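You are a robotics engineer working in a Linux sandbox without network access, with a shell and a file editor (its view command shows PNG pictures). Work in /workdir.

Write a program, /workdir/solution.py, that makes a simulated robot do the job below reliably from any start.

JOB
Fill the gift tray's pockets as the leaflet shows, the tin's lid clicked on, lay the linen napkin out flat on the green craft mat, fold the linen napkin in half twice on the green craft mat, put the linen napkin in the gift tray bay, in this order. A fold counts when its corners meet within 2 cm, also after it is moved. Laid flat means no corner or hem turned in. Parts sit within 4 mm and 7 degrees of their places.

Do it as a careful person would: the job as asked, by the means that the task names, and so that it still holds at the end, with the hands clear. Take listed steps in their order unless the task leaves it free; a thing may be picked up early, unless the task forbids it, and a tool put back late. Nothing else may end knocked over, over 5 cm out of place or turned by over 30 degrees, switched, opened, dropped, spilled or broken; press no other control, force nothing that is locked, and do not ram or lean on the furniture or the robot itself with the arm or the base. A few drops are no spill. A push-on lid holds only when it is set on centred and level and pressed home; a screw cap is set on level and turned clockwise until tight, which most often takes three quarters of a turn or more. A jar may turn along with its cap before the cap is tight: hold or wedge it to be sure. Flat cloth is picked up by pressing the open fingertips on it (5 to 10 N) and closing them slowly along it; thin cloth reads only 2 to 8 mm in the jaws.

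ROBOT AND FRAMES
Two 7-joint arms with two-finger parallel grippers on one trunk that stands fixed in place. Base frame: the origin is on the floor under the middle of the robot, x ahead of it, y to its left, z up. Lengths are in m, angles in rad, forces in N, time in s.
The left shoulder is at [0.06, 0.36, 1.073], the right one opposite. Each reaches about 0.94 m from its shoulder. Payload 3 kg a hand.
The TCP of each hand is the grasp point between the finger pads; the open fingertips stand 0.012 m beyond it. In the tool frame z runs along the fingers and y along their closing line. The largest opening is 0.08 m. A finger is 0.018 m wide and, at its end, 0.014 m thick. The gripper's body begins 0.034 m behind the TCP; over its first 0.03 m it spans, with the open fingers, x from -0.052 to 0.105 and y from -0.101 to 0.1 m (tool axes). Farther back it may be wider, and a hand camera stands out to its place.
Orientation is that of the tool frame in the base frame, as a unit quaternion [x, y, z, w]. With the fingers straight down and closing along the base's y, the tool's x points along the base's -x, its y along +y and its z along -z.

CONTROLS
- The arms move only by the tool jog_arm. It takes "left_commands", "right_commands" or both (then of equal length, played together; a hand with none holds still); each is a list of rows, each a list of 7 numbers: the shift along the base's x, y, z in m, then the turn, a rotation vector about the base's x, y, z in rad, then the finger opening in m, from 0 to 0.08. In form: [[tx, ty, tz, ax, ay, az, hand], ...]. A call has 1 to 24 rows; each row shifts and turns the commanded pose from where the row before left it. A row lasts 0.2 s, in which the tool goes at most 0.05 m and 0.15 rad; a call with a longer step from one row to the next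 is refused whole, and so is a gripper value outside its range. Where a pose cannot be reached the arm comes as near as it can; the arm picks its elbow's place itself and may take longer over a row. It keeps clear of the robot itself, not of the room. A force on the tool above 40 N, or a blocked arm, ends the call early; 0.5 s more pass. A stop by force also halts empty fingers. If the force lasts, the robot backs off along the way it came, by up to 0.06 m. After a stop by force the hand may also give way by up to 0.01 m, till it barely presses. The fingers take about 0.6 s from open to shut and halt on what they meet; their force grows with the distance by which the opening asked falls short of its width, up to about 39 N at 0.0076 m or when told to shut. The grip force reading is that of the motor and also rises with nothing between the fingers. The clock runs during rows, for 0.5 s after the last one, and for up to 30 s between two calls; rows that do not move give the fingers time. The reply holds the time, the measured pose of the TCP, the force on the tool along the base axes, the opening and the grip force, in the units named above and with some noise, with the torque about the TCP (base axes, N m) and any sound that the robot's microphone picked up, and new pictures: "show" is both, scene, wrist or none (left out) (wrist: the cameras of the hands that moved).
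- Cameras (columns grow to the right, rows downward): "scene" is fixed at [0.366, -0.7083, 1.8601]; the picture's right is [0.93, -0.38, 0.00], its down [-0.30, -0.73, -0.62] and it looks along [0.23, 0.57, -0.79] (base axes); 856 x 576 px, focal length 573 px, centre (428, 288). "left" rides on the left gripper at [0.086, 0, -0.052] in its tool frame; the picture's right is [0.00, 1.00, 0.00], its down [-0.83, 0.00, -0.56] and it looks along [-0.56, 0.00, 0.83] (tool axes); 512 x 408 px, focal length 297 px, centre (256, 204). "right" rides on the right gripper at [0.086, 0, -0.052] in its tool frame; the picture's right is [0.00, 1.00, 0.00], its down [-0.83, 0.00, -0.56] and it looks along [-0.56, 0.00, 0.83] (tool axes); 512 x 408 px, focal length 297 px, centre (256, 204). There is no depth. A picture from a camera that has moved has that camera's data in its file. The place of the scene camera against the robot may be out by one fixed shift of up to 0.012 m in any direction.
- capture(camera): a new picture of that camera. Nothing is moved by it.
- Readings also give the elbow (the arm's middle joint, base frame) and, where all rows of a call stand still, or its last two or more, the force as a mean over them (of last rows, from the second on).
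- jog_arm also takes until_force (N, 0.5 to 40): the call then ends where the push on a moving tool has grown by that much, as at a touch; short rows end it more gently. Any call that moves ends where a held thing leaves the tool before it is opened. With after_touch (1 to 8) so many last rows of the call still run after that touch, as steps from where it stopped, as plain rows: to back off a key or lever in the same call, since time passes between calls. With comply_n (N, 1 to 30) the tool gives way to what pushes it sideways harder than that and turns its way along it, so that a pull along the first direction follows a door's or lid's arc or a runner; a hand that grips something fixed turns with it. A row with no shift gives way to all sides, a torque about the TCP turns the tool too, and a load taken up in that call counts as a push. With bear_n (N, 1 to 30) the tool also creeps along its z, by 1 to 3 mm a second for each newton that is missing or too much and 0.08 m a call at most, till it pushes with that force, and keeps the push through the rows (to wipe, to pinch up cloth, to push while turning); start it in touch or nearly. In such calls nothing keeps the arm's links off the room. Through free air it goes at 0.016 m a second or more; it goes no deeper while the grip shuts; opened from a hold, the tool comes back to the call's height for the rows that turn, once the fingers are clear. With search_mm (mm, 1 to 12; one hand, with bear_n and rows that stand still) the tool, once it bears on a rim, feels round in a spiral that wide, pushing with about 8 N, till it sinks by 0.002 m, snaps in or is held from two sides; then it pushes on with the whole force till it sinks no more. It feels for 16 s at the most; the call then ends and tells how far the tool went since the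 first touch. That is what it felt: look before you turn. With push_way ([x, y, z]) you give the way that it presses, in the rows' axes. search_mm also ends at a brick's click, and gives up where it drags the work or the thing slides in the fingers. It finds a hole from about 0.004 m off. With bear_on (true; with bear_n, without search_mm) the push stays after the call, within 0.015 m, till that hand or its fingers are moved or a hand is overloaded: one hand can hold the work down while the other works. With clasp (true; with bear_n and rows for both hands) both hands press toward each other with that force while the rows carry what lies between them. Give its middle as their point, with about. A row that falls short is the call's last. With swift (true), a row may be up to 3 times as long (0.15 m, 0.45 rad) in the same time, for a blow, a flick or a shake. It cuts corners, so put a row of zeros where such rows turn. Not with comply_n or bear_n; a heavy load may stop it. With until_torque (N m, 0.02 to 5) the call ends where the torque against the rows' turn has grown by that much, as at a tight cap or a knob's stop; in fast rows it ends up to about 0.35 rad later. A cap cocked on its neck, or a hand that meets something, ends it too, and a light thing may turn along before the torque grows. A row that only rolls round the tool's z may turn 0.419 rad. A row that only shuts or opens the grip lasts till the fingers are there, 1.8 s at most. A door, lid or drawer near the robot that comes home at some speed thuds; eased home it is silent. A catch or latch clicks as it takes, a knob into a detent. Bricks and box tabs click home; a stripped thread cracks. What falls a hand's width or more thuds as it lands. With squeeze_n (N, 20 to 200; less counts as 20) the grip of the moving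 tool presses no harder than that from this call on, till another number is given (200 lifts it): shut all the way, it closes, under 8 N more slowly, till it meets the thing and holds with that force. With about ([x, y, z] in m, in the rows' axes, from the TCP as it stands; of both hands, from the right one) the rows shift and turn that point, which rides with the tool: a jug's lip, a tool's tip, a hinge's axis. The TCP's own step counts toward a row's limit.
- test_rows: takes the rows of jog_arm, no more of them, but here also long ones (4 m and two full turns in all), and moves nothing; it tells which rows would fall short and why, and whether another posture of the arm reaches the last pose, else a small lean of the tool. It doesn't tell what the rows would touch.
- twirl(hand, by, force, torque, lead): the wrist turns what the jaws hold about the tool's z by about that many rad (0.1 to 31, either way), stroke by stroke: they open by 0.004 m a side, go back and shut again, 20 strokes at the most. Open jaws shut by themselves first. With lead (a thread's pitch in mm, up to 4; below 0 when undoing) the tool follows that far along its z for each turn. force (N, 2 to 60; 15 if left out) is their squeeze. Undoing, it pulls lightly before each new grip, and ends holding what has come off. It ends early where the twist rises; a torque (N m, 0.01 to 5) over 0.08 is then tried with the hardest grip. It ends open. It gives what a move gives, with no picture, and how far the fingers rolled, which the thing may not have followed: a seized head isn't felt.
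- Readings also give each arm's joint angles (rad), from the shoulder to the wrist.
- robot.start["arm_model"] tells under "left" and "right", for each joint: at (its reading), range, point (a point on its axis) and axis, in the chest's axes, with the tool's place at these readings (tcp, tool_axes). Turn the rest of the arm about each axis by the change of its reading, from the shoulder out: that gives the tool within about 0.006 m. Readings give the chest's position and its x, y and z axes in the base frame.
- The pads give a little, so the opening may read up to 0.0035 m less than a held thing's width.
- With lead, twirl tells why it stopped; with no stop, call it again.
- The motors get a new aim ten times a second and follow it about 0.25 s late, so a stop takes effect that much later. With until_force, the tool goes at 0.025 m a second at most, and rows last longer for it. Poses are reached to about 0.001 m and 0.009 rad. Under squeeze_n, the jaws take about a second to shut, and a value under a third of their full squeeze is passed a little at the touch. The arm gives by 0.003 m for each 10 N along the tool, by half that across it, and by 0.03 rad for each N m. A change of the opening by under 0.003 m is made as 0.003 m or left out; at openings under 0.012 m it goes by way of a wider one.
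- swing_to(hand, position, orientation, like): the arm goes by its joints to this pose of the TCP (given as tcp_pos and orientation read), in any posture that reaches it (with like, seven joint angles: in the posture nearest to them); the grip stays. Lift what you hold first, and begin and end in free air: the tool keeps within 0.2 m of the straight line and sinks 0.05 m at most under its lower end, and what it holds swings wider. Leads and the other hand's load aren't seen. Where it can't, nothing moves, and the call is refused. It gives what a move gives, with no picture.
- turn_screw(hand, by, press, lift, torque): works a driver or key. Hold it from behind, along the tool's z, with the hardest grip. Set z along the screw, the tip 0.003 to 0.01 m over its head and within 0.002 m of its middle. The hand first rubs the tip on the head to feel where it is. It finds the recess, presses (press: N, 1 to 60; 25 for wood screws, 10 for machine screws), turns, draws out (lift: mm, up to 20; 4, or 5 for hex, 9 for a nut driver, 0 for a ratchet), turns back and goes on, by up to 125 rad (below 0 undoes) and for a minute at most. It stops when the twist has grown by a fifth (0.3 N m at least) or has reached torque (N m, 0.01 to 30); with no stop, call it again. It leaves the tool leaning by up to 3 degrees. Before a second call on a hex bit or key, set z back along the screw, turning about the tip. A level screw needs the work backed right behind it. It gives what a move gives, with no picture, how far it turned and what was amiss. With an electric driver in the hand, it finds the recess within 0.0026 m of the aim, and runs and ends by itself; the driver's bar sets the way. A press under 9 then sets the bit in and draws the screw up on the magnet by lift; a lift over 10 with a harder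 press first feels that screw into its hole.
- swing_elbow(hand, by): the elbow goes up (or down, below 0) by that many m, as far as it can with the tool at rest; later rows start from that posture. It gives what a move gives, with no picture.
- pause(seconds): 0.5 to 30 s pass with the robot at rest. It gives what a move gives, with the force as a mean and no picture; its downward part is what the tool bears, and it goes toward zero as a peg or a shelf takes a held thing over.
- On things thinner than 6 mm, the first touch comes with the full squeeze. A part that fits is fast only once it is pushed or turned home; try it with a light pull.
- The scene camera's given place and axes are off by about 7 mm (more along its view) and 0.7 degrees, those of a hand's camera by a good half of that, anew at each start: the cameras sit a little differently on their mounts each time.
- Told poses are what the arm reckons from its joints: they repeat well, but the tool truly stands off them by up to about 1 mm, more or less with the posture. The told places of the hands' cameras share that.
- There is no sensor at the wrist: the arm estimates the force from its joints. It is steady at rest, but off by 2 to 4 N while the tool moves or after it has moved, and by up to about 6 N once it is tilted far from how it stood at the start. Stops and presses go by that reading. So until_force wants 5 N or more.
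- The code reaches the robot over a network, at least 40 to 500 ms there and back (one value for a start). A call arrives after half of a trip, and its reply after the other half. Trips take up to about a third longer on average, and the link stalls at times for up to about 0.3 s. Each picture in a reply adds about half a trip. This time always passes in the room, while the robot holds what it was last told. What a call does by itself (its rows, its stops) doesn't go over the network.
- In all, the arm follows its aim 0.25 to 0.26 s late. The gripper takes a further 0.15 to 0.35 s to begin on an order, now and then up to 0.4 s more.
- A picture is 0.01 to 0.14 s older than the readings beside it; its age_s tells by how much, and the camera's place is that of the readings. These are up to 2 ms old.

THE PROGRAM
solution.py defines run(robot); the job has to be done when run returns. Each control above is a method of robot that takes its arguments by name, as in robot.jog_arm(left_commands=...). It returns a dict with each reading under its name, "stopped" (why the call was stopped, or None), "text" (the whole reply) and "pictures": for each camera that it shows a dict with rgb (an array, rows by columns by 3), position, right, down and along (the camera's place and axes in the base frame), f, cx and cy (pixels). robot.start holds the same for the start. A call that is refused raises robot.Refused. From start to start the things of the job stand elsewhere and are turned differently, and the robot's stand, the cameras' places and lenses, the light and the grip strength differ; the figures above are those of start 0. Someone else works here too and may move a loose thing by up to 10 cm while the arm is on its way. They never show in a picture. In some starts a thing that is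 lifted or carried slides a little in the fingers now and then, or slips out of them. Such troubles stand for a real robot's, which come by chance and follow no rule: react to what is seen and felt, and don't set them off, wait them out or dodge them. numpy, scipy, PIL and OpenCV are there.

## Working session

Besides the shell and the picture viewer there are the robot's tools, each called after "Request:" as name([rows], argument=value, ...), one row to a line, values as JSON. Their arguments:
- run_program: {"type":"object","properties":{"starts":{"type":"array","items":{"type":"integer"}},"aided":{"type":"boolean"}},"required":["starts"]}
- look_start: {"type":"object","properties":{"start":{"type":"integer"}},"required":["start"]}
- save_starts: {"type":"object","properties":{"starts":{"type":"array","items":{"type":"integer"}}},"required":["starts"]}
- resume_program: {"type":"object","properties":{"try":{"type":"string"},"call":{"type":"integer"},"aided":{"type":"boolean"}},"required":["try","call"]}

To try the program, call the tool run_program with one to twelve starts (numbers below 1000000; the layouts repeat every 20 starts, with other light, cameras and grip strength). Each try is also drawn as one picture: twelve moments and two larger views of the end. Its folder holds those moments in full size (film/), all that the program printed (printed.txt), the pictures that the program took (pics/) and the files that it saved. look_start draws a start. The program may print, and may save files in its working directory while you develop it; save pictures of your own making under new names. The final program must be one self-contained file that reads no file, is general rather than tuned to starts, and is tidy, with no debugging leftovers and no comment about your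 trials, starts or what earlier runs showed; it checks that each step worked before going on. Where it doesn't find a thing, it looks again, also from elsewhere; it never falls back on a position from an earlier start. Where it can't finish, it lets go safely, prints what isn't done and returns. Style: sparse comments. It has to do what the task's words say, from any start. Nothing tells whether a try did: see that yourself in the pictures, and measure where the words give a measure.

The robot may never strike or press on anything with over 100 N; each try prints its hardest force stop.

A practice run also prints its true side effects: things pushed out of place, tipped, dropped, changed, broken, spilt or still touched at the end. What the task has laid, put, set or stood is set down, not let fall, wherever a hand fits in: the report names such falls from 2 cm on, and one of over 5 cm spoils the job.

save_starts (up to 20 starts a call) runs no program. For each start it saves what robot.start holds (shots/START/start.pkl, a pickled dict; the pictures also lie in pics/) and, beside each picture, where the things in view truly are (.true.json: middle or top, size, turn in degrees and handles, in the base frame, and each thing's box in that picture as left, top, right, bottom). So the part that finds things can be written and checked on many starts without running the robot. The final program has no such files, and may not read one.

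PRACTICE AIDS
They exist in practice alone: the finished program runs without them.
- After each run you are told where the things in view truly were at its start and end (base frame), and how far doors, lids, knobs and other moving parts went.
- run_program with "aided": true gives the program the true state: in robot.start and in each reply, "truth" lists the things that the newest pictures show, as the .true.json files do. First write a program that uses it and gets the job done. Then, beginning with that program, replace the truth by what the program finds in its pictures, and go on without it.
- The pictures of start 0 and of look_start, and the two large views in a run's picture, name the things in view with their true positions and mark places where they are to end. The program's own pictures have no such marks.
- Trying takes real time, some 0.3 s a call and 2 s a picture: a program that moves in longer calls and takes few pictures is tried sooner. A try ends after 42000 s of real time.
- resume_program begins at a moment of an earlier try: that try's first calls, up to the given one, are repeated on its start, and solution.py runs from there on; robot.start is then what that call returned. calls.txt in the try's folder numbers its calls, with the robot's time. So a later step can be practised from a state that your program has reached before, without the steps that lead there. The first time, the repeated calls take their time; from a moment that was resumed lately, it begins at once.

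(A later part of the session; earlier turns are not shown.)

```bash
cd /workdir; cat src/cloth.py
```

```text
# ---------------------------------------------------------------- handling the napkin

TOUCH = MAT + TIPS
OTHER = {"left": "right", "right": "left"}
FLANK = {"left": 1, "right": -1}
FACING = {"left": np.radians(-90), "right": np.radians(107)}
SWEEP = {"left": np.radians([-125, -58]), "right": np.radians([85, 133])}
HIGHEST = {"left": 1.5, "right": 1.44}
LOWEST = {"left": 1.0, "right": 1.04}
RAISED = np.radians(34)
ONE_LAYER = 0.00205
ROUNDS = 14


def aslant(way, pitch):
    """Fingers toward this bearing and this far above level, the camera on top."""
    return upright(way + np.pi, -SQUARE - pitch)


def stance(hand, xy, yaw, floor=MAT, lean=0.0):
    """The pose that presses both fingertips down at xy, or None where it is out of reach."""
    for lean in sorted(np.radians(np.arange(-31, 23)), key=lambda a: abs(a - lean)):
        ahead = TIPS * np.sin(lean) - 0.007 * np.clip(lean / 0.1, -1, 1)
        pos = at(xy - ahead * heading(yaw), floor - 0.0007 + TIPS * np.cos(lean) + 0.007 * abs(np.sin(lean)))
        if 0.26 < stretch(hand, pos, upright(yaw, lean)) < 0.694:
            return pos, upright(yaw, lean), lean
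    return None


def into_reach(xy):
    """The least shift that lets the right hand pinch at this place."""
    away = xy - SHOULDER["right"][:2]
    return -unit(away) * max(norm(away) - 0.808, 0)


class Pinch:
    """Where and how a hand pinches; slide is the way it goes while it shuts."""

    def __init__(self, hand, xy, yaw, opening, slide=(0, 0), floor=MAT, lean=0.0):
        self.hand, self.xy, self.yaw, self.opening = hand, np.asarray(xy, float), yaw, opening
        self.slide = np.asarray(slide, float)
        self.pose = stance(hand, self.xy, yaw, floor, lean)


def side_pinch(hand, xy, inward, bite, floor=MAT, lean=0.0):
    """Closes evenly along a side with the camera outside, a little askew where the arm reaches no other way."""
    yaw = easy_yaw(hand, xy, bearing(inward), 2 * np.pi)
    pinches = [Pinch(hand, xy, yaw + FLANK[hand] * skew, bite, floor=floor, lean=lean) for skew in np.arange(0, 0.5, 0.06)]
    return next((p for p in pinches if p.pose), pinches[0])


class Hold:
    """Cloth held by one hand or taut between both; its angle is the bearing from the right side to the left one."""

    def __init__(self, rig, width=None, lean=0.0, angle=None):
        span = (rig.pos("left") - rig.pos("right"))[:2]
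        hands = HANDS if angle is None else HANDS[:1]
        self.angle, self.width = (bearing(span), width or norm(span)) if angle is None else (angle, 0.0)
        self.lean = lean
        self.yaws = {h: rig.yaw(h) - self.angle for h in hands}

    def places(self, xy, angle, width=None):
        half = (width or self.width) / 2 * heading(angle)
        return {h: xy + FLANK[h] * half for h in self.yaws}

    def station(self, xy, heights, angle, width=None):
        station = {}
        for (hand, place), z in zip(self.places(xy, angle, width).items(), np.broadcast_to(heights, 2)):
            station[hand] = at(place, z), reaching(hand, at(place, z), upright(angle + self.yaws[hand], self.lean))
        return station

    def within_reach(self, xy, z, angle):
        for _ in range(40):
            place = self.places(xy, angle).get("right")
            if place is None or in_reach("right", at(place, z)):
                break
            xy = xy - 0.005 * heading(radial("right", place) * (z > 0.9))
        return xy


class Napkin:
    """The work on the napkin."""

    def __init__(self, rig, packer):
        self.rig, self.packer = rig, packer
        self.mat, self.place, self.spot = None, None, None
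        self.stage, self.dog_ear = "heaped", None

    @property
    def tray(self):
        return self.packer.tray

    @property
    def bay(self):
        return Frame(self.tray.world(BAY), self.tray.yaw, (0.106, 0.108))

    # ------------------------------------------------------------ looking

    def view_from(self, xy, height):
        rig, xy, lean = self.rig, np.asarray(xy, float), np.radians(-20)
        yaw = float(np.clip(radial("left", xy), -0.3, 0.3))
        pos = viewpoint(at(xy - heading(yaw) * height * 0.15, MAT + height), yaw, lean)
        while stretch("left", pos, upright(yaw, lean)) > 0.68:
            pos, lean = pos - at(heading(radial("left", pos)) * 0.015, 0), lean + 0.03
        rig.travel(*rig.route("left", pos, yaw, lean, OPEN))
        rig.untwist("left")
        return rig.look("left")

    def find_mat(self):
        """Finds the mat, the napkin's place at the corner that both arms reach, and the spot where the napkin is hung."""
        views, guess = [], self.tray.world([0.12, 0.48])
        for _ in range(4):
            views.append(self.view_from(guess - [0.02, 0], 0.58))
            for mat in map(green_area, (views[-1:], views)):
                if mat is not None and mat.half.min() > 0.255:
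                    self.mat, self.place = mat, Frame(mat.world(0.012 - mat.half), mat.yaw, (0, 0))
                    self.spot = np.array([0.48, np.clip(mat.centre[1] - 0.2, 0.12, 0.17)])
                    while norm(self.place.world([0, SIDE]) - SHOULDER["left"][:2]) < 0.29 or self.place.centre[0] < 0.33:
                        self.place.centre = self.place.world([0.005, 0])
                    log("mat", mat.centre, mat.yaw, mat.half, "origin", self.place.centre)  #DBG
                    return
            guess = np.array([0.6, 0.4]) if mat is None else mat.centre
        raise Trouble("the mat was not found")

    def outline(self, view, z):
        mask = napkin_pixels(view, self.mat, self.packer.brown)
        shape = None if mask is None else Outline(view, mask, z)
        if shape is not None:  #DBG
            dbg_shape(self, shape)  #DBG
        return shape

    def survey(self, xy, height=0.44, z=MAT + 0.002):
        for guess, above in ((xy, height), (self.mat.centre, 0.56), (self.tray.world([0.2, 0.06]), 0.5), (self.tray.centre, 0.5)):
            shape = self.outline(self.view_from(guess, above), z)
            if shape is not None and (shape.seen.mean() < 0.98 or norm(shape.centre - guess) > 0.12):
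                shape = self.outline(self.view_from(shape.centre, height + 0.03), z)
            if shape is not None and shape.area > 0.004:
                return shape
        raise Trouble("the napkin was not found")

    def sight(self, hand, turn, z, top, depth):
        """What the hand's camera, at this height, sees of the hanging cloth from top down."""
        rot = aslant(FACING[hand] + 0.4 * turn, RAISED)
        pos = at(self.spot - 0.27 * heading(FACING[hand] + turn), z) - rot.apply(CAMERA_AT)
        self.move({hand: (at(pos, max(pos[2], LOWEST[hand])), rot, OPEN)}, {"rows": 1})
        return Screen(self.rig.look(hand), at(self.spot, top), depth)

    # ------------------------------------------------------------ moves

    def move(self, *stations, **options):
        stopped = self.rig.travel(*stations, **options)
        if stopped:
            raise Trouble(f"a move ended early: {stopped}")

    def lifted(self, hand, by, shift=(0, 0)):
        """The pose of a hand that rises from where it aims."""
        pos, rot = self.rig.aim[hand]
        return pos + at(shift, by), reaching(hand, pos + at(shift, by), rot)

    def park(self):
        """Takes the right hand out of the way, past the left one if need be."""
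        rig = self.rig
        for _ in range(3):
            pos = rig.pos("right")
            if not rig.travel({"right": (at(pos - [0, 0.03, 0], max(pos[2], 0.88)),)}, *rig.route("right", at([0.40, self.tray.centre[1] - 0.32], 1.02), 0.3, 0.0)):
                break
            rig.travel(*rig.route("left", at([0.5, rig.pos("left")[1] + 0.1], max(rig.pos("left")[2], 1.1)), 0.3))
            rig.untwist("left")
        rig.untwist("right")

    def hover(self, pinches, above=0.05):
        if any(p.pose is None for p in pinches):
            raise Trouble("the napkin is out of reach")
        wide = 0.04 * (len(pinches) > 1)
        for p in sorted(pinches, key=lambda p: p.hand):
            self.move(*self.rig.route(p.hand, p.pose[0] + [0, FLANK[p.hand] * wide, above + wide / 2], p.yaw, p.pose[2], p.opening))
        self.move(*({p.hand: (p.pose[0] + UP * z, p.pose[1]) for p in pinches} | {"pace": 0.03} for z in (0.04, 0.018)))
        self.rig.settle(*(p.hand for p in pinches))

    def pinch(self, *pinches, above=0.05, step=0.0065):
        """Sets the fingertips down and closes them along the cloth, without a rest in between."""
        rig, rows = self.rig, {}
        self.hover(pinches, above)
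        steps = int(max(p.opening for p in pinches) / step)
        for p in pinches:
            down = np.r_[p.pose[0] - rig.pos(p.hand), (p.pose[1] * rig.rot(p.hand).inv()).as_rotvec()]
            openings = [*np.linspace(p.opening, 0.013, steps)[1:], 0.0, 0.0, 0.0]
            rows[p.hand] = [[*(down * t), p.opening] for t in (0.4, 0.3, 0.2, 0.1)] + [
                [*(p.slide / len(openings)), 0, 0, 0, 0.02 * (-1) ** i, o] for i, o in enumerate(openings)]
            rig.grip[p.hand] = 0.0
        rig.play(rows, squeeze_n=200)
        for p in pinches: rig.look(p.hand)  #DBG
        rig.travel({p.hand: (rig.pos(p.hand) + UP * 0.025,) for p in pinches} | {"pace": 0.013})
        return all(self.holds(p.hand) for p in pinches)

    def holds(self, hand):
        return self.rig.grip[hand] < 0.01 and self.rig.width(hand) >= 0.0011

    def check(self, *hands):
        for hand in hands:
            if not self.holds(hand):
                raise Trouble(f"the {hand} hand holds no cloth")

    def drop(self, *hands):
        self.rig.travel({h: (None, None, 0.04) for h in hands}, {h: self.lifted(h, 0.08) for h in hands})

    def abandon(self):
        """Sets down on the mat whatever the hands still hold, and takes them clear."""
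        rig = self.rig
        holders = sorted(filter(self.holds, HANDS), key=lambda h: rig.pos(h)[2])
        if max(rig.pos(h)[2] for h in holders or HANDS) < TOUCH + 0.05:
            holders = []
        for hand in HANDS:
            if hand not in holders[-1:]:
                pos = rig.pos(hand)
                aside = at(pos[:2] + [0, FLANK[hand] * 0.12 * (pos[2] > 0.95)], max(pos[2], 0.95))
                rig.travel({hand: (None, None, 0.05)}, {hand: (aside, reaching(hand, aside, rig.rot(hand)))})
        if "right" not in holders[-1:]:
            self.park()
        if "left" not in holders[-1:]:
            rig.travel(*rig.route("left", at(self.place.world([0.2, 0.42]), 1.15), 0.0))
        for hand in holders[-1:]:
            xy = self.place.world([0.1, 0.08] if hand == "right" else [0.2, 0.2])
            for place, z in ((rig.pos(hand), 1.25), (xy + [0.06, 0], 1.2), (xy, TOUCH + 0.03)):
                rig.travel(*rig.route(hand, at(place, z), radial(hand, place)), pace=0.035)
            self.drop(hand)
            self.park()

    def glide(self, hold, xy, z, angle):
        """Carries the hold gently, rising first."""
        now = np.array([self.rig.pos(h) for h in hold.yaws])
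        span = now[0] - now[-1]
        start = np.r_[now.mean(0)[:2], hold.angle, norm(span[:2]), now[0, 2], now[-1, 2]]
        way = np.r_[xy, angle, hold.width, z, z] - start
        n = 4 + int(max(norm(way[:2]) + abs(way[2]) * hold.width / 2, abs(way[2]) * 0.35, abs(way[4])) / 0.03)
        stations = []
        for t in np.arange(1, n + 1) / n:
            s = start + way * np.repeat([0.5 - 0.5 * np.cos(np.pi * t), np.sin(SQUARE * t)], (4, 2))
            stations.append(hold.station(s[:2], s[4:], s[2], s[3]))
        self.move(*stations, {"rows": 3})
        self.rig.settle(*hold.yaws)
        hold.angle = angle
        self.check(*hold.yaws)

    def draw(self, hold, origin, way, angle, path, pace=0.035):
        """Lifts the cloth clear, then draws it along a path of distances from the origin and heights."""
        places = self.mat.local([origin + way * d for d, _ in path])
        places[:, 0] = np.minimum(places[:, 0], self.mat.half[0] - 0.06)
        path = [(hold.within_reach(xy, TOUCH + z, angle), TOUCH + z, angle) for xy, (_, z) in zip(self.mat.world(places), path)]
        self.glide(hold, *path[0])
        self.rig.look("left")  #DBG
        self.move(*(hold.station(*p) for p in path[1:]), pace=pace)
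        self.check(*hold.yaws)

    def shove(self, xy, yaw, path, floor):
        """The left fingertips press on the cloth and take it along a path of places and turns."""
        yaw = easy_yaw("left", xy, yaw, turn=path[-1][1])
        path = [(xy, 0.0)] + path
        presses = [Pinch("left", place, yaw + turn, OPEN, floor=floor) for place, turn in path]
        if any(p.pose is None for p in presses):
            raise Trouble("the napkin is out of reach")
        self.hover(presses[:1])
        stations = [{"left": b.pose[:2], "rows": int(max(norm(b.xy - a.xy) / 0.018, abs(b.yaw - a.yaw) / 0.12)) + 1} for a, b in zip(presses, presses[1:])]
        self.rig.travel({"left": presses[0].pose[:2], "pace": 0.005}, *stations, {"left": (presses[-1].pose[0] + UP * 0.06,), "pace": 0.025})

    # ------------------------------------------------------------ opening it out in the air

    def grab(self, shape, by_top):
        """The left hand takes the napkin and hangs it up: a heap by its top, a folded one by its top layer at the open corner."""
        rig, folded = self.rig, self.stage == "folded"
        core = shape.core(0.025 if folded else 0.04)
        wanted = shape.centre if by_top else shape.quad[2 if folded else 3 if self.dog_ear is None else self.dog_ear]
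        beyond = np.abs(norm(core - SHOULDER["left"][:2], axis=1) - 0.59) - 0.23
        on_rim = self.tray.holds(core, -0.045) & ~self.bay.holds(core, 0.045)
        xy = core[np.argmin(norm(core - wanted, axis=1) + 10 * np.maximum(beyond, 0) + on_rim)]
        floor = MAT + 0.003 * self.tray.holds(xy) + 0.001 * np.clip(SIDE ** 2 / shape.area - 1, 0, 4)
        yaw = self.tray.yaw - SQUARE if self.tray.holds(xy) else radial("left", xy)
        pinches = [Pinch("left", xy, yaw, bite, floor=floor - deeper) for bite, deeper in ((0.035, 0), (0.06, 0), (0.07, 0.002))[not folded:]]
        if by_top and pinches[0].pose:
            pos, _, lean = pinches[0].pose
            self.move(*rig.route("left", pos + UP * 0.1, yaw, lean, 0.04))
            for height in (0.04, 0.02):
                if not self.holds("left"):
                    self.move({"left": (None, None, 0.04)}, {"left": (pos + UP * height,), "pace": 0.015}, {"left": (None, None, 0.0)}, squeeze_n=200)
        for pinch in pinches:
            if not self.holds("left"):
                self.pinch(pinch, above=0.08)
        self.check("left")
        self.stage = "heaped"
        self.move(*rig.route("left", at(xy + 0.1 * (self.spot - xy), 1.0), yaw), pace=0.035)
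        self.move(*rig.route("left", at(xy + 0.6 * (self.spot - xy), 1.25), 0.3), pace=0.035)
        self.move(*rig.route("left", at(self.spot, HIGHEST["left"]), SQUARE, np.radians(-60)), pace=0.035)
< truncated lines 295-373 >
...nd_corner(self):
        """The right hand takes the higher of the two corners that hang beside the left hand's. Tells the yaw that untwists the hem."""
        rig, top = self.rig, at(self.spot, 1.41)
        tag("B")  #DBG
        self.move(*rig.route("left", top, 1.5, 0.0), pace=0.025)
        yaws, bites, depth = list(np.radians([-65, -130, -195, 5, 70])), [], 0.017
        for attempt in range(10):
            if not yaws or attempt > 7 + len(bites) or len(bites) > 2:
                break
            yaw = yaws.pop(0)
            self.move(*rig.route("left", top, yaw, 0.0), {"rows": 8})
            self.check("left")
            found = outer_corner([self.sight("right", turn, top[2] - drop, top[2] - 0.19, 0.18) for turn, drop in ((0, 0.22), (-0.42, 0.32), (0.42, 0.32))])
            dbg_corner(rig, yaw, found)  #DBG
            if found is None or not 0.23 < top[2] - found[0][2] < 0.303:
                continue
            tip, hem, side = found
            inward = bearing(top - tip)
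            way = bearing(hem) + np.clip(wrap(inward - bearing(hem)), -0.6, 0.6)
            turn = wrap(FACING["right"] - side * 0.3 - way)
            way = np.clip(FACING["right"] + wrap(way - FACING["right"]), *SWEEP["right"])
            if abs(wrap(way - bearing(hem))) > 0.9 or abs(wrap(way - inward)) > 1.15:
                yaws.insert(0, np.clip(wrap(yaw + turn + 1.2) - 1.2, -3.9, 1.5))
                continue
            bites.append(self.take("right", tip + depth * unit(hem + unit(top - tip)), way, 0.03, side, ONE_LAYER if len(bites) < 2 else OPEN))
            if self.holds("right"):
                wound = wrap(side * (yaw - inward) - 1.83) + 1.83
                log("WOUND", side, np.degrees(wound))  #DBG
                return SQUARE + 2 * np.pi * round((yaw - side * wound - inward) / (2 * np.pi))
            yaws.insert(0, yaw)
            depth = 0.013 if bites[-1] else depth + 0.005
        return None

    def taut_width(self):
        """Draws the hands apart till the hem pulls at them. Tells how far apart they hold it without a pull."""
        rig, pulls = self.rig, []
        while len(pulls) < 7 and (not pulls or pulls[-1] < min(pulls) + 3):
            self.move({h: (rig.aim[h][0] + [0, FLANK[h] * 0.003, 0],) for h in HANDS}, {"rows": 2})
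            pulls.append((rig.force("right") - rig.force("left"))[1] / 2)
        log("PULLS", np.array(pulls), norm(rig.aim["left"][0] - rig.aim["right"][0]))  #DBG
        return norm(rig.aim["left"][0] - rig.aim["right"][0]) - 0.008

    def unfurl(self):
        """Ends with the napkin hanging open from two neighbouring corners."""
        rig = self.rig
        for swap in range(4):
            self.hand_over("right")
            self.hand_over("left", comb=self.dog_ear is not None and not swap)
            yaw = self.second_corner() if rig.width("left") < ONE_LAYER + 0.001 * (swap > 1) + 0.0001 else None
            if yaw is not None:
                break
            self.move(*rig.route("left", at(self.spot, 1.41), 1.5, 0.0))
        else:
            raise Trouble("no second corner came free")
        tag("lay")  #DBG
        yaw = float(np.clip(yaw, radial("left", self.place.world([0, SIDE])) - 3.45, 1.5))
        log("untwist", np.degrees(yaw))  #DBG
        self.move(*rig.route("left", rig.pos("left") - UP * 0.02, yaw, 0.0))
        yaws, lean = {"left": yaw, "right": radial("right", self.place.centre) - 1.96}, np.radians(-15)
        self.level(at(self.spot + [0, 0.03], 1.2), 0.272, {h: upright(yaws[h], lean) for h in HANDS})
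        self.check(*HANDS)
        hold = Hold(rig, self.taut_width(), lean)
        hold.yaws = {h: yaws[h] - SQUARE for h in HANDS}
        return hold

    def lay(self, hold):
        """Draws the napkin out on the mat toward the robot, brushing its lower hem back first."""
        end = self.place.world([0.032, SIDE / 2 + 0.002])
        run = min(self.mat.half[0] - 0.06 - self.mat.local(end)[0], 0.42)
        self.draw(hold, end, -heading(self.mat.yaw), self.mat.yaw + SQUARE - 0.04,
                  [(-run, 0.355), (0.01 - run, 0.332), (0.05 - run, 0.312), (0.09 - run, 0.288), (-0.16, 0.14), (-0.035, 0.045), (0, 0.026)])
        self.rig.look("left"); self.rig.look("right")  #DBG
        self.drop(*HANDS)
        self.stage = "spread"
        self.park()

    def smooth(self, shape, middle, stretched):
        """Both hands press beside two opposite corners and draw them apart, till the napkin is square about this middle."""
        tag("S")  #DBG
        presses, goals, diagonal = [], {}, self.mat.yaw + np.pi / 4
        for hand, k in (("right", 0), ("left", 2)):
            inward, least = unit(shape.quad[k - 2] - shape.quad[k]), max(0.036, 2 * min(shape.blunt[k], 0.025) + 0.02)
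            inset = next((d for d in np.arange(least, 0.1, 0.004) if depth_in(shape.points, shape.quad[k] + inward * d) > 0.017), 0.1)
            presses.append(Pinch(hand, shape.quad[k] + inward * inset, diagonal, 0.012))
            goal = middle + FLANK[hand] * ((SIDE + stretched) / 2 ** 0.5 - inset) * heading(diagonal)
            goals[hand] = stance(hand, goal, diagonal, lean=presses[-1].pose[2] if presses[-1].pose else 0.0)
        if None in goals.values():
            raise Trouble("the napkin is out of reach")
        self.hover(presses, 0.04)
        self.move({p.hand: p.pose[:2] for p in presses} | {"pace": 0.005}, {h: goal[:2] for h, goal in goals.items()} | {"pace": 0.008, "rows": 5},
                  {h: (goal[0] + UP * 0.06,) for h, goal in goals.items()} | {"pace": 0.02})
        self.park()

    def onto_mat(self, middle):
        local = self.place.local(middle) - SIDE / 2
        return (np.clip(local, -0.002, [0.05, 0.03]) - local) @ self.place.axes

    def toward_right_hand(self, middle):
        return into_reach(middle - (SIDE / 2 - 0.016) * self.place.axes[1])

    def even_out(self, shift_of):
        """Smooths the napkin till it lies flat and square, and needs no further shift."""
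        stretched = 0.0
        for attempt in range(4):
            tag("o")  #DBG
            shape, slack = self.survey(self.place.world([0.17, 0.19])), min(0.0016 * attempt, 0.0033)
            spread, middle = shape.area / SIDE ** 2, shape.quad[::2].mean(0)
            self.dog_ear = int(np.argmax(shape.blunt)) if spread > 0.93 and 0.0095 < shape.blunt.max() < 0.035 else None
            if (shape.is_oblong((0.323, 0.342), (0.323, 0.342), 0.0058 + slack, 0.0058 + slack) and abs(shape.skew) < 0.007 + 2 * slack
                    and norm(shift_of(middle)) < 0.005 and abs(shape.turn - self.mat.yaw) < 0.03):
                return shape
            if spread < (0.8, 0.92, 0.945, 2)[attempt] or shape.blunt.max() > 0.04:
                break
            stretched += np.clip(0.35 * shape.skew, -0.003, 0.003) * (attempt > 0)
            self.smooth(shape, middle + shift_of(middle), stretched)
        raise Trouble("the napkin does not lie flat")

    def flatten(self, shape, by_top):
        """Lays the napkin flat on the mat, then brings its right hem within the right hand's reach."""
        tag("grab")  #DBG
        self.grab(shape, by_top)
        self.lay(self.unfurl())
        shape = self.even_out(self.onto_mat)
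        return self.even_out(self.toward_right_hand) if norm(self.toward_right_hand(shape.quad.mean(0))) > 0.005 else shape

    # ------------------------------------------------------------ folding

    def drape(self, hold, crease, way, angle, bite, thick):
        """Lays the doubled cloth down behind its crease and lets the crease tip over."""
        rig, hang = self.rig, (SIDE - bite) / 2
        self.draw(hold, crease - way * bite / 2, way, angle,
                  [(-hang - 0.05, hang + 0.03), (-hang - 0.005, hang - 0.02), (-0.075, 0.075), (-0.025, 0.03), (0, thick + 0.004)], 0.03)
        rig.look("left")  #DBG
        rig.travel({h: (rig.aim[h][0] + at(way * 0.012, 0.002), None, 0.03) for h in hold.yaws} | {"rows": 4})
        rig.travel({h: self.lifted(h, 0.012, way * 0.04) for h in hold.yaws} | {"pace": 0.015},
                   {h: self.lifted(h, 0.1, way * 0.04) for h in hold.yaws})

    def expect(self, shape, length, width, dent, blunt):
        dbg_gaps(shape.is_oblong(length, width, dent, blunt))  #DBG
        if dbg_lenient(): return shape  #DBG
        if not shape.is_oblong(length, width, dent, blunt):
            raise Trouble("the napkin's corners do not meet")
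        return shape

    def first_fold(self, shape):
        """Both hands lift the napkin by the middles of its side hems."""
        tag("F1")  #DBG
        ends = {"right": shape.quad[:2].mean(0), "left": shape.quad[2:].mean(0)}
        line, way = unit(ends["left"] - ends["right"]), -heading(self.mat.yaw)
        self.pinch(*(side_pinch(h, ends[h] - FLANK[h] * line * V["in1"] + 0.0015 * way, -FLANK[h] * line, V["b1"]) for h in HANDS[::-1]), above=0.04)
        self.check(*HANDS)
        self.stage = "folded"
        crease = self.place.world([max(0.04, 0.42 - self.place.centre[0]), 0.18])
        self.drape(Hold(self.rig), crease, way, self.mat.yaw + SQUARE, V["b1"], 0.003)
        self.park()
        tag("o1")  #DBG
        return self.expect(self.survey(crease - way * 0.085, 0.38, MAT + 0.003), (0.161, 0.173), (0.326, 0.344), 0.007, 0.0085)

    def turn_strip(self, shape):
        """Turns the strip on the mat till it points at the robot, its crease to the right."""
        tag("R")  #DBG
        angle = bearing(shape.quad[2:].mean(0) - shape.quad[:2].mean(0)) - SQUARE
        turn, end = wrap(self.mat.yaw + SQUARE - angle), np.array([0.17, 0.135])
        while end[1] > 0.088 and norm(self.place.world(end - [0, 0.068]) - SHOULDER["right"][:2]) > 0.77:
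            end[1] -= 0.005
        end = self.place.world(end) + into_reach(self.place.world(end - [0, 0.068]))
        self.shove(shape.quad.mean(0), angle, [(self.place.world([0.185, 0.19]), 0.3 * turn), (self.place.world([0.185, 0.17]), 0.7 * turn), (end, turn)], MAT)
        tag("o1b")  #DBG
        return self.expect(self.survey(end, 0.38, MAT + 0.003), (0.324, 0.346), (0.16, 0.175), 0.009, 0.01)

    def second_fold(self, shape):
        """Both hands, leaning apart, lift the strip by the middles of its long sides."""
        tag("F2")  #DBG
        bite, way, line, middle = V["b2"], -heading(self.mat.yaw), across(heading(shape.turn)), shape.quad.mean(0)
        half = line @ (shape.quad[2:].mean(0) - middle) - V["in2"]
        lean = float(np.arcsin(max(0.264 - 2 * half, 0) / 0.38))
        self.pinch(*(side_pinch(h, middle + FLANK[h] * half * line, -FLANK[h] * line, bite, MAT + 0.0037 - V["press"], lean) for h in HANDS[::-1]),
                   above=0.04, step=V["step"])
        self.check(*HANDS)
        crease = self.place.world([max(0.06, 0.42 - self.place.centre[0]), max(self.place.local(shape.centre)[1], 0.1)])
        self.drape(Hold(self.rig, lean=lean), crease, way, self.mat.yaw + SQUARE, bite, 0.006)
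        self.park()
        tag("o2")  #DBG
        shape = self.survey(crease - way * 0.085, 0.28, MAT + 0.005)
        closeups(self, shape)  #DBG
        return self.expect(shape, (0.162, 0.173), (0.162, 0.173), 0.007, 0.009)

    # ------------------------------------------------------------ stowing

    def line_up(self, shape, goal):
        """Slides the packet along the mat and sets it square to the tray."""
        tag("U")  #DBG
        middle, turn = shape.quad.mean(0), wrap(self.tray.yaw - shape.turn)
        self.shove(middle + 0.025 * heading(shape.turn), shape.turn,
                   [(middle + t * (goal - middle) + 0.025 * heading(self.tray.yaw), t * turn) for t in (0.4, 0.7, 1)], MAT + 0.002)
        tag("o2b")  #DBG
        return self.expect(self.survey(goal, 0.28, MAT + 0.005), (0.16, 0.175), (0.16, 0.175), 0.009, 0.011)

    def stow(self, shape):
        """Takes the packet by its closed corner and draws it over the rim into the bay."""
        tag("refind")  #DBG
        self.move(*self.rig.route("left", at(self.place.world([0.15, 0.35]), 1.05), 0.0))
        self.packer.refind_tray()
        self.park()
        rig, way, goal, inner = self.rig, -unit(self.tray.axes.sum(0)), self.bay.world([0.012, 0]), V["inner"]
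        shape = self.line_up(shape, goal - way * 0.335)
        tag("T")  #DBG
        bite = inner + 0.012
        pinch = Pinch("left", shape.quad[0] + way * (bite / 2 - inner), bearing(way) + SQUARE, bite, -way * (bite - 0.008) / 2, MAT + 0.002)
        self.pinch(pinch, above=0.06)
        self.check("left")
        start, end = rig.pos("left")[:2], goal + way * (norm(shape.quad[0] - shape.quad.mean(0)) - inner + 0.01)
        self.move({"left": (at(start + way * 0.02, V["lift"]), upright(pinch.yaw))}, {"left": (at(end - way * 0.04, V["lift"]),)},
                  {"left": (at(end, RIM + TIPS + 0.004),)}, pace=0.015)
        rig.look("left")  #DBG
        rig.travel({"left": (None, None, 0.04), "rows": 4})
        rig.travel({"left": (at(end + way * 0.015, 0.8),), "pace": 0.01}, {"left": (at(end + way * 0.015, 0.88),)})

    def centre_in_bay(self):
        """Slides the packet off the rim where it rests on it."""
        for attempt in range(4):
            tag("o3")  #DBG
            shape = self.survey(self.bay.centre, 0.3, MAT + 0.008)
            off, turn = self.bay.local(shape.quad.mean(0)), wrap(self.bay.yaw - shape.turn)
            log("BAY", off, np.degrees(turn), self.bay.half - np.abs(self.bay.local(shape.points)).max(0))  #DBG
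            if self.bay.holds(shape.points, 0.003).all():
                closeups(self, shape, True)  #DBG
                return self.expect(shape, (0.158, 0.178), (0.158, 0.178), 0.011, 0.013)
            if attempt == 3 or norm(off) > 0.08:
                raise Trouble("the napkin does not lie in the bay")
            tag("C"); print("C", end=" ")  #DBG
            press = np.clip(off, -0.03, 0.03)
            self.shove(self.bay.world(press), self.bay.yaw - SQUARE - turn / 2, [(self.bay.world(np.clip(press - off, -0.03, 0.03)), turn)], MAT + 0.005)

    def work(self):
        """Does the job from the opening out to the stowing, and over again where a step fails."""
        self.park()
        self.find_mat()
        guess, problem = self.tray.world([0.21, 0.065]), None
        for attempt in range(ROUNDS):
            if time.time() - _T0 > V["wall"]: raise Trouble("wall")  #DBG
            tag("o0"); print("|", end=" ")  #DBG
            shape, guess = self.survey(guess), self.place.world([0.17, 0.19])
            try:
                shape = self.flatten(shape, self.stage == "heaped" and attempt % 2 == 0)
                self.stow(self.second_fold(self.turn_strip(self.first_fold(shape))))
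                self.centre_in_bay()
                if dbg_again(self): continue  #DBG
                return
            except Trouble as trouble:
                dbg_trouble(trouble)  #DBG
                problem = trouble
                self.abandon()
        raise problem
```

```bash
cd /workdir; cat src/xf2.py; cat src/xres.py; cat src/xlib4.py; cat src/x26.py; cat src/dbg.py
```

```text
def rel(nap, what, origin=None):
    nap.rig.look('left'); c = own() - (nap.rig.pos('left') if origin is None else origin)
    print(what, mm(c), 'w', nap.rig.width('left'), nap.rig.width('right'), 'F', nap.rig.force('left')[2], nap.rig.force('right')[2])
def close(nap, pinches, step=0.0065, end=0.0):
    rig, rows = nap.rig, {}
    steps = int(max(p.opening for p in pinches) / step)
    for p in pinches:
        down = np.r_[p.pose[0] - rig.pos(p.hand), (p.pose[1] * rig.rot(p.hand).inv()).as_rotvec()]
        openings = [*np.linspace(p.opening, 0.013, steps)[1:], 0.0, 0.0, 0.0]
        rows[p.hand] = [[*(down * t), p.opening] for t in (0.4, 0.3, 0.2, 0.1)] + [
            [*(p.slide / len(openings)), 0, 0, 0, 0.02 * (-1) ** i, o] for i, o in enumerate(openings)]
        rig.grip[p.hand] = 0.0
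    rig.play(rows, squeeze_n=200)
def finish(nap, shape, lean, bite, width=None):
    rig, way = nap.rig, -heading(nap.mat.yaw)
    crease = nap.place.world([max(0.06, 0.42 - nap.place.centre[0]), max(nap.place.local(shape.centre)[1], 0.1)])
    hold = Hold(rig, width, lean); hang = (SIDE - bite) / 2; origin = crease - way * bite / 2; angle = nap.mat.yaw + SQUARE
    path = [(-hang - 0.05, hang + 0.055), (-hang - 0.045, hang + 0.025), (-hang - 0.005, hang - 0.02), (-0.075, 0.075), (-0.025, 0.03), (0, 0.01)]
    path = [(hold.within_reach(origin + way * d, TOUCH + z, angle), TOUCH + z, angle) for d, z in path]
    nap.glide(hold, *path[0]); rel(nap, 'hang')
    nap.move(*(hold.station(*p) for p in path[1:]), pace=0.03); rel(nap, 'down')
    rig.travel({h: (rig.aim[h][0] + at(way * 0.012, 0.002), None, 0.03) for h in hold.yaws} | {"rows": 4})
    rig.travel({h: nap.lifted(h, 0.012, way * 0.04) for h in hold.yaws} | {"pace": 0.015}, {h: nap.lifted(h, 0.1, way * 0.04) for h in hold.yaws})
    nap.park(); tag('o2'); shape = nap.survey(crease - way * 0.085, 0.28, MAT + 0.005)
    dbg_gaps(shape.is_oblong((0.162, 0.173), (0.162, 0.173), 0.007, 0.009)); print(mm(own() - own().mean(0)), mm(shape.sides), mm(shape.dent), mm(shape.blunt))
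def f2(robot, k, order='rl', bites=(0.051, 0.051), insets=(0.016, 0.016), press=(0.005, 0.005), lift=0.0, bias=0.0):
    nap = resume(robot, k); rig = nap.rig; tag('o1b')
    shape = nap.outline(rig.look('left'), MAT + 0.003); tag('F2')
    line, middle = across(heading(shape.turn)), shape.quad.mean(0) + bias * heading(shape.turn)
    half = line @ (shape.quad[2:].mean(0) - middle)
    lean = float(np.arcsin(max(0.264 - 2 * half + sum(insets), 0) / 0.38))
    P = {h: side_pinch(h, middle + FLANK[h] * (half - i) * line, -FLANK[h] * line, b, MAT + 0.0037 - p, lean) for h, b, i, p in zip(HANDS, bites, insets, press)}
    O = at(middle, MAT); rel(nap, 'start', O)
    nap.hover(list(P.values()), 0.04)
    if order == 'both': close(nap, list(P.values()))
    else:
        close(nap, [P['right']])
        if lift: rig.go('right', rig.pos('right') + UP * lift, pace=0.013)
        rel(nap, 'right', O); rig.look('right')
        close(nap, [P['left']])
    rel(nap, 'pinch', O)
    z = max(rig.pos(h)[2] for h in HANDS) + 0.02
    rig.travel({h: (at(rig.pos(h), z),) for h in HANDS} | {"pace": 0.013})
    finish(nap, shape, lean, np.mean(bites))
def screen(robot, k, tests):
    nap = resume(robot, k); rig = nap.rig; tag('o1b')
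    shape = nap.outline(rig.look('left'), MAT + 0.003); tag('P')
    along = heading(shape.turn); line = across(along)
    for cells, kind, bite, inset, lean, press in tests:
        c = own()[:, :2]; far, near = c[c[:, 0] > c[:, 0].mean()].mean(0), c[c[:, 0] < c[:, 0].mean()].mean(0)
        along = unit(far - near); line = across(along)
        xy = (far + near) / 2 + along * cells * 0.01675 if abs(cells) < 2 else far - along * (10 - cells) * 0.01675 if cells > 0 else near + along * (10 + cells) * 0.01675
        floor = MAT + 0.0037 - press
        if kind == 'along': p = side_pinch('left', xy - inset * line, -line, bite, floor, np.radians(lean))
        else: p = Pinch('left', xy + line * (bite / 2 - inset), bearing(along), bite, -line * (bite - 0.008) / 2, floor)
        nap.hover([p], 0.04); c0 = own(); close(nap, [p]); w, f = rig.width('left'), rig.force('left')[2]; rig.look('left'); c1 = own()
        rig.go('left', rig.pos('left') + UP * 0.035, pace=0.013); rig.look('left'); c2 = own()
        print(cells, kind, bite, inset, lean, press, 'F', f, 'w', w, rig.width('left'), 'd', mm((c1 - c0)[:, 0]), mm((c2 - c0)[:, 0]))
        rig.go('left', rig.pos('left') - UP * 0.03, pace=0.013)
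        rig.travel({'left': (None, None, 0.03), 'rows': 3}, {'left': (rig.pos('left') + UP * 0.05,)}); rig.look('left')
def tent(robot, k, heights, bite=0.051):
    nap = resume(robot, k); rig = nap.rig; tag('o1b')
    shape = nap.outline(rig.look('left'), MAT + 0.003); tag('F2')
    line, middle = across(heading(shape.turn)), shape.quad.mean(0)
    half = line @ (shape.quad[2:].mean(0) - middle); lean = np.radians(20); O = at(middle, MAT)
    p = side_pinch('right', middle - (half - 0.016) * line, line, bite, MAT + 0.0037 - 0.005, lean)
    nap.move(*rig.route('left', at(middle + line * 0.2 + heading(shape.turn) * 0.0, MAT + 0.07), easy_yaw('left', middle, bearing(-line), 2 * np.pi), np.radians(22)))
    nap.hover([p], 0.04); close(nap, [p]); base = rig.pos('right')
    for H in heights:
        nap.move({'right': (base + at(line * 0.8 * (0.16 - max(0.16 ** 2 - H ** 2, 0.08 ** 2) ** 0.5), H),)}, {'rows': 2}, pace=0.015)
        rel(nap, H, O); rig.call('capture', camera='scene')
def f3(robot, k, H=0.085, y=0.062, z=0.033, bite=0.051, opening=0.075, slack=0.0, lean_l=22):
    nap = resume(robot, k); rig = nap.rig; tag('o1b')
    shape = nap.outline(rig.look('left'), MAT + 0.003); tag('F2')
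    line, middle = across(heading(shape.turn)), shape.quad.mean(0)
    half = line @ (shape.quad[2:].mean(0) - middle); lean = np.radians(22); O = at(middle, MAT)
    p = side_pinch('right', middle - (half - 0.016) * line, line, bite, MAT + 0.0037 - 0.005, lean)
    yaw = easy_yaw('left', middle, bearing(-line), 2 * np.pi)
    nap.move(*rig.route('left', at(middle + line * 0.14, MAT + 0.08), yaw, np.radians(lean_l), opening))
    nap.hover([p], 0.04); close(nap, [p]); base = rig.pos('right')
    for h in (H / 2, H):
        nap.move({'right': (base + at(line * 0.8 * (0.16 - (0.16 ** 2 - h ** 2) ** 0.5), h),)}, pace=0.015)
    rel(nap, 'tent', O)
    nap.move({'left': (at(middle + line * (y + 0.04), MAT + z + 0.01),)}, {'left': (at(middle + line * y, MAT + z),), 'pace': 0.015}); rig.look('left')
    rig.play({'left': [[0, 0, 0, 0, 0, 0.01 * (-1) ** i, o] for i, o in enumerate([*np.linspace(opening, 0.013, 7)[1:], 0, 0, 0, 0])]}, squeeze_n=200); rig.grip['left'] = 0.0
    rel(nap, 'take', O); rig.look('right')
    width = norm(rig.pos('left') - rig.pos('right')) - slack; print('width', width)
    finish(nap, shape, lean, bite, width)
class Hold2(Hold):
    def __init__(self, rig, leans):
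        Hold.__init__(self, rig); self.leans = leans; self.rise = {'left': 0.0, 'right': rig.pos('right')[2] - rig.pos('left')[2]}
    def station(self, xy, heights, angle, width=None):
        return {h: (at(place, z + self.rise[h]), reaching(h, at(place, z + self.rise[h]), upright(angle + self.yaws[h], self.leans[h])))
                for (h, place), z in zip(self.places(xy, angle, width).items(), np.broadcast_to(heights, 2))}
def finish2(nap, shape, hold, bite, brush=0):
    rig, way = nap.rig, -heading(nap.mat.yaw)
    crease = nap.place.world([max(0.06, 0.42 - nap.place.centre[0]), max(nap.place.local(shape.centre)[1], 0.1)])
    hang = (SIDE - bite) / 2; origin = crease - way * bite / 2; angle = nap.mat.yaw + SQUARE
    path = [(-hang - 0.05, hang + 0.03), (-hang - 0.005, hang - 0.02), (-0.075, 0.075), (-0.025, 0.03), (0, 0.01)]
    if brush: path = brush
    path = [(hold.within_reach(origin + way * d, TOUCH + z, angle), TOUCH + z, angle) for d, z in path]
    xy0, z0 = (rig.pos('left') + rig.pos('right'))[:2] / 2, rig.pos('left')[2]
    nap.move(*(hold.station(xy0 + (path[0][0] - xy0) * (0.5 - 0.5 * np.cos(np.pi * t)), z0 + (path[0][1] - z0) * np.sin(SQUARE * t), angle) for t in np.arange(1, 10) / 9), {'rows': 3})
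    rel(nap, 'hang'); rig.look('right')
    axis = at(across(way), 0); S = []
    for i, p in enumerate(path[1:]):
        r = np.radians(V.get('roll', 0)) * min(1, (i + 1) / 2)
        S.append({h: (pos, Rot.from_rotvec(axis * r) * rot) for h, (pos, rot) in hold.station(*p).items()})
    if V.get('steps'):
        for st in S: nap.move(st, pace=0.03); rel(nap, 'down')
    else: nap.move(*S, pace=0.03); rel(nap, 'down')
    rig.travel({h: (rig.aim[h][0] + at(way * V.get('ahead', 0.012), 0.002), None, 0.03) for h in hold.yaws} | {"rows": 4})
    rig.travel({h: nap.lifted(h, 0.012, way * 0.04) for h in hold.yaws} | {"pace": 0.015}, {h: nap.lifted(h, 0.1, way * 0.04) for h in hold.yaws})
    nap.park(); tag('o2'); shape = nap.survey(crease - way * 0.085, 0.28, MAT + 0.005)
    dbg_gaps(shape.is_oblong((0.162, 0.173), (0.162, 0.173), 0.007, 0.009)); print(mm(own() - own().mean(0)), mm(shape.sides), mm(shape.dent), mm(shape.blunt))
def f4(robot, k, H=0.085, y=0.068, z=0.042, bite=0.051, opening=0.075, lean_l=36, lean_r=8, turn=19.6, slack=0.002, up=0.0, brush=0, depth=0.07):
    nap = resume(robot, k); rig = nap.rig; tag('o1b')
    shape = nap.outline(rig.look('left'), MAT + 0.003); tag('F2')
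    line, middle = across(heading(shape.turn)), shape.quad.mean(0)
    half = line @ (shape.quad[2:].mean(0) - middle); lean = np.radians(22); O = at(middle, MAT)
    p = side_pinch('right', middle - (half - 0.016) * line, line, bite, MAT + 0.0037 - 0.005, lean)
    yaw = easy_yaw('left', middle, bearing(-line), 2 * np.pi)
    nap.move(*rig.route('left', at(middle + line * 0.14, MAT + 0.09), yaw, np.radians(lean_l), opening))
    nap.hover([p], 0.04); close(nap, [p]); base = rig.pos('right')
    nap.move(*({'right': (base + at(line * 0.8 * (0.16 - (0.16 ** 2 - (H * t) ** 2) ** 0.5), H * t), upright(p.yaw, lean + t * (np.radians(lean_r) - lean)))} for t in (0.5, 1)), pace=0.015)
    nap.move({'left': (at(middle + line * (y + 0.04), MAT + z + 0.01),)}, {'left': (at(middle + line * y, MAT + z),), 'pace': 0.015}); rel(nap, 'tent', O)
    os_ = [*np.linspace(opening, 0.013, 7)[1:], 0, 0, 0, 0]
    rig.play({'left': [[0, 0, up / 4 * (3 < i < 8), 0, 0, 0.01 * (-1) ** i, o] for i, o in enumerate(os_)]}, squeeze_n=200); rig.grip['left'] = 0.0
    rel(nap, 'take', O)
    R, span = rig.pos('right'), rig.pos('left') - rig.pos('right'); axis = at(heading(shape.turn), 0); rots = {h: rig.rot(h) for h in HANDS}
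    span = span * (1 - slack / norm(span))
    Q = lambda t: Rot.from_rotvec(axis * np.radians(turn) * t)
    nap.move(*({'right': (R + UP * 0.02 * t, Q(t) * rots['right']), 'left': (R + UP * 0.02 * t + Q(t).apply(span), Q(t) * rots['left'])} for t in (0.25, 0.5, 0.75, 1)), {'rows': 2})
    hold = Hold2(rig, {'left': np.radians(lean_l - turn), 'right': np.radians(lean_r + turn)}); print('width', hold.width, hold.rise, rig.force('left'), rig.force('right'))
    finish2(nap, shape, hold, depth, brush)
STATES = {
 24: dict(rim=[0.514,-0.1804,0.768,0,0,0.0009], mat=(0.6375,0.3), place=(0.387,0.024), right=[0.00218,0.00216,-0.00031,0.00153,0.00204,0.00697], left=[0.00432,-0.0032,-0.00031,-0.01012,0.00074,-0.00045]),
 28: dict(rim=[0.5651,-0.1308,0.768,0,0,-0.0016], mat=(0.6855,0.3495), place=(0.435,0.075), right=[0.00157,0.00149,0.00862,0.00381,-0.00082,-0.00082], left=[-0.00285,0.00254,0.00093,-0.00418,0.00215,-0.00632]),
 33: dict(rim=[0.415,0.0696,0.768,0,0,0.0003], mat=(0.537,0.5505), place=(0.333,0.276), right=[-0.0037,-0.0013,-0.0027,0.005,-0.0024,0.0003], left=[0.0009,0.0011,0.0039,-0.0076,0.0043,-0.0076])}
def resume(robot, k, stage='folded'):
    s = STATES[k]; rig = Rig(robot); rig.mount = {h: np.array(s[h]) for h in HANDS}
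    packer = Packer(rig); packer.rim = np.array(s['rim'], float); packer.brown = 0.37
    nap = Napkin(rig, packer); nap.mat = Frame(s['mat'], 0.0, (0.2625, 0.287)); nap.place = Frame(s['place'], 0.0, (0, 0))
    nap.spot = np.array([0.48, np.clip(nap.mat.centre[1] - 0.2, 0.12, 0.17)]); nap.stage = stage
    return nap
import os
V = dict(depth=0.016, depthB=0.017, open=0.075, open2=0.03, swaps=3, b1=0.051, b2=0.08, lenient={}, in1=0.016, in2=0.016, inner=0.035, lift=0.795, wall=4600, again=3600,
         fill=False, press=0.005, step=0.0065, ease=0.008, hem=0.002)
ORDER = [3, 13, 0, 10, 8, 5, 1, 9, 14, 4, 11, 6]
def aided(f):
    return lambda *a: f(*a) if 'linen napkin' in TRUTH else None
def mm(x):
    return np.round(np.asarray(x) * 1000).astype(int).tolist()
def dbg_shape(nap, s):
    t = TRUTH.get('linen napkin'); extra = ''
    if t:
        c = own(); d = c[:, :2] - c[:, :2].mean(0); o = c[[int(np.argmax(d @ k)) for k in CORNERS]]
        extra = ('open', t['lies_open'], 'true', mm(norm(o - np.roll(o, 1, 0), axis=1)), mm(norm(o[1] - o[3]) - norm(o[0] - o[2])), 'z', mm(o[:, 2] - MAT), 'top', mm(t['top_z'] - MAT))
        if TAG[0] == 'o': print('=%d' % (100 * t['lies_open']), end=' ')
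    log('SHAPE', TAG[0], mm(s.sides), 'skew', mm(s.skew), 'dent %.1f' % (s.dent * 1000), 'blunt', mm(s.blunt), 'area %.3f' % (s.area / SIDE ** 2), 'at', mm(nap.place.local(s.quad[0])), *extra)
def dbg_gaps(ok):
    if 'linen napkin' not in TRUTH: return print(TAG[0], '+' if ok else '-', end=' ')
    c = own(); n = 2 if TAG[0].startswith('o1') else 6; d = sorted(1000 * norm(c[i] - c[j]) for i in range(4) for j in range(i))[n - 1]
    log('GAPS', TAG[0], int(d), ok, mm(c - c.mean(0)), mm(TRUTH['linen napkin']['top_z'] - MAT))
    if not (ok and TAG[0].endswith('b')): print('%s:%d%s' % (TAG[0], d, '+' if ok else '-'), end=' ')
@aided
def dbg_tip(rig, holder, found):
    c = own(); log('TIP', holder, 'hang', mm(np.sort(rig.pos(holder)[2] - c[:, 2])), found and mm(found[0] - c[np.argmin(c[:, 2])]), found and np.degrees(found[1]))
    if TAG[0] == 'tip right': print('.', end='')
def dbg_take(rig, hand, way):
    if TAG[0] == 'B': print('b%d' % (rig.width(hand) * 1e4), end='')
    log('TAKE', hand, np.degrees(way).round(), rig.width(hand), 'linen napkin' in TRUTH and mm(norm(own() - rig.pos(hand), axis=1).min()))
@aided
def dbg_corner(rig, yaw, found):
    c = own(); c = c[np.argsort(-c[:, 2])]; p = rig.pos('left')
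    log('CORNER yaw', np.degrees(yaw).round(), 'B', mm(c[1] - p), 'D', mm(c[2] - p), found and ('err', mm(found[0] - c[1]), round(np.degrees(bearing(found[1]))), int(found[2])))
def dbg_trouble(e):
    log('TROUBLE', TAG[0], e)
    if 'meet' not in str(e) and 'flat' not in str(e): print('!' + TAG[0], str(e)[-16:] if 'early' not in str(e) else str(e)[20:60], end='; ')
def dbg_again(nap):
    print('DONE@%d' % (time.time() - _T0), end=' '); log('DONE')
    return time.time() - _T0 < V['again']
def dbg_lenient():
    if 'linen napkin' not in TRUTH: return False
    c = own(); n = 2 if TAG[0].startswith('o1') else 6
    return sorted(1000 * norm(c[i] - c[j]) for i in range(4) for j in range(i))[n - 1] < V['lenient'].get(TAG[0][:2], 0)
def guarded(f):
    def run(robot):
        try: f(robot)
        except Trouble as e: log('TROUBLE', e); print('END', TAG[0], str(e)[:80])
        except SystemError: print('WALL')
        except Exception: log(traceback.format_exc()); print(traceback.format_exc()[-400:])
    return run
def begin(robot):
    rig = Rig(robot); packer = Packer(rig); tag('prep'); packer.prepare()
    if V['fill']: packer.fill(); print('filled', end=' ')
    tag('mat'); return Napkin(rig, packer)
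def closeups(nap, shape, bay=False):
    rig = nap.rig; t = TAG[0]; tag('V'); q = shape.quad
    try:
        for way, z, lean in ((-0.75 * np.pi, 0.06 + 0.01 * bay, 0.3),):
            yaw = easy_yaw('left', q[2], way, 2 * np.pi); p = at(q[2] + heading(way) * 0.03, MAT + z)
            nap.move(*rig.route('left', p + UP * 0.06, yaw, lean, OPEN), {'left': (p,)}); rig.look('left'); nap.move({'left': (p + UP * 0.08,)})
    except Trouble as e: log('no closeup', e)
    tag(t)
@guarded
def run(robot):
    k = which(robot); i = ORDER.index(k); V.update(fill=i % 4 == 2, b2=[0.051, 0.08][i % 2], lenient=dict(o1=25, o2=50, o3=60), wall=4700, again=3500); log(V)
    begin(robot).work()


# ---------------------------------------------------------------- development only
import time, json, traceback
np.set_printoptions(precision=4, suppress=True, linewidth=200)
_T0 = time.time()
_LOG = open('log.txt', 'w')
_PICS = open('pics.jsonl', 'w')
TRUTH = {}
TAG = ['']
def log(*a):
    print(*a, file=_LOG); _LOG.flush()
def tag(s):
    TAG[0] = s; log('##', s)
def _truth(reply):
    for t in reply.get('truth', []) or []:
        TRUTH[t['name']] = t
def dbg_init(rig):
    _truth(rig.robot.start); rig.ncall = 0
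    if 'left_tcp_pos' not in rig.state:
        rig.call('pause', seconds=0.5)
    for h in HANDS:
        rig.grip[h] = 0.0 if rig.state[h + '_finger_force'] > 3 else min(OPEN, rig.width(h))
def dbg_call(rig, control, arguments, reply):
    rig.ncall += 1
    _truth(reply)
    for c, p in (reply.get('pictures') or {}).items():
        n = [t for t in reply.get('truth', []) or [] if t['name'] == 'linen napkin']
        print(json.dumps(dict(call=rig.ncall, cam=c, tag=TAG[0], truth=reply.get('truth'), mount=list(rig.mount.get(c, np.zeros(6))),
              state={k: v for k, v in rig.state.items() if k.startswith(c + '_')})), file=_PICS); _PICS.flush()
        log(f"{rig.ncall} pic {c}", *([n[0]["own_corners"], n[0]["lies_open"], n[0]["top_z"]] if n and TAG[0] not in NAMES and TAG[0] != "prep" else []))
    if 't' in reply:
        hs = [h for h in HANDS if h + '_commands' in arguments or arguments.get('hand') == h] or HANDS
        opts = {k: v for k, v in arguments.items() if not k.endswith('_commands')}
        extra = [l for l in reply['text'].splitlines() if not l.startswith(('t:', 'left_', 'right_', 'chest', 'left joints allow', 'right joints allow'))]
        log(f"{rig.ncall} t{reply['t']:.1f} w{time.time() - _T0:.0f} {control[:3]}", opts or '',
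            *[f"{h[0].upper()} {reply[h + '_tcp_pos']} F{reply[h + '_contact_force']} g{reply[h + '_grip_width']} {reply[h + '_finger_force']}N q{[round(x, 2) for x in reply[h + '_joint angles']]}" for h in hs], *extra)
def own(rig=None):
    return np.array(TRUTH['linen napkin']['own_corners'])
KEYS={0: [0.5045, 0.2239, 1.0019, 0.4455, -0.7401, 1.0078], 1: [0.4825, 0.0552, 1.001, 0.4407, -0.2865, 1.0281], 2: [0.5672, 0.1374, 1.0884, 0.4096, -0.3438, 1.0205], 3: [0.5424, 0.433, 1.0233, 0.4055, -0.0625, 1.0859], 4: [0.6522, 0.1412, 1.0043, 0.4503, -0.3028, 1.0163], 5: [0.5143, 0.1981, 1.0829, 0.4838, -0.2006, 1.0265], 6: [0.608, 0.1616, 1.0622, 0.5004, -0.2942, 0.9942], 7: [0.4968, 0.1637, 1.0355, 0.5921, -0.22, 1.0062], 8: [0.6512, 0.2378, 1.0629, 0.5819, -0.2793, 0.9965], 9: [0.6437, 0.1803, 1.0487, 0.4988, -0.2137, 0.9944], 10: [0.4718, 0.2329, 0.9857, 0.5518, -0.1617, 1.0091], 11: [0.4782, 0.2186, 1.0223, 0.5694, -0.2033, 0.9887], 12: [0.5613, 0.2581, 1.0586, 0.5896, -0.2763, 1.0504], 13: [0.5546, 0.3562, 0.9852, 0.6297, -0.1465, 0.9944], 14: [0.568, 0.2035, 1.0897, 0.6045, -0.2814, 0.995], 15: [0.6053, 0.1941, 1.0828, 0.4809, -0.2229, 1.0728], 16: [0.6344, 0.2862, 1.0479, 0.4961, -0.2771, 1.0092], 17: [0.5786, 0.2273, 1.0855, 0.5713, -0.245, 1.069], 18: [0.602, 0.3055, 1.054, 0.5494, -0.2562, 1.0914], 19: [0.4819, 0.0565, 1.0174, 0.5727, -0.3296, 1.0744]}
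def which(robot):
    v = np.array(robot.start['left_tcp_pos'] + robot.start['right_tcp_pos'])
    return min(KEYS, key=lambda k: np.abs(v - KEYS[k]).sum())
NAMES=dict(tin='candle tin',cup='votive cup',lid='tin lid',candle='votive candle',matchbox='matchbox',vial='sealed scent vial')
def dbg_part(what, part, pose):
    t = TRUTH.get(NAMES[part.name])
    if t is None or pose is None: return log(what, part.name, pose, t and t['centre'])
    c = placed(pose, [[0, 0, part.height / 2]])[0]
    log(what, part.name, 'err', ((c - t['centre']) * 1000).round(1), 'true', t['centre'], t['foot_top_z'], 'tilt', t['tilt'], '' if part.round else round(float(np.degrees(wrap(pose[5] - np.radians(t['yaw']), np.pi))), 1))
```

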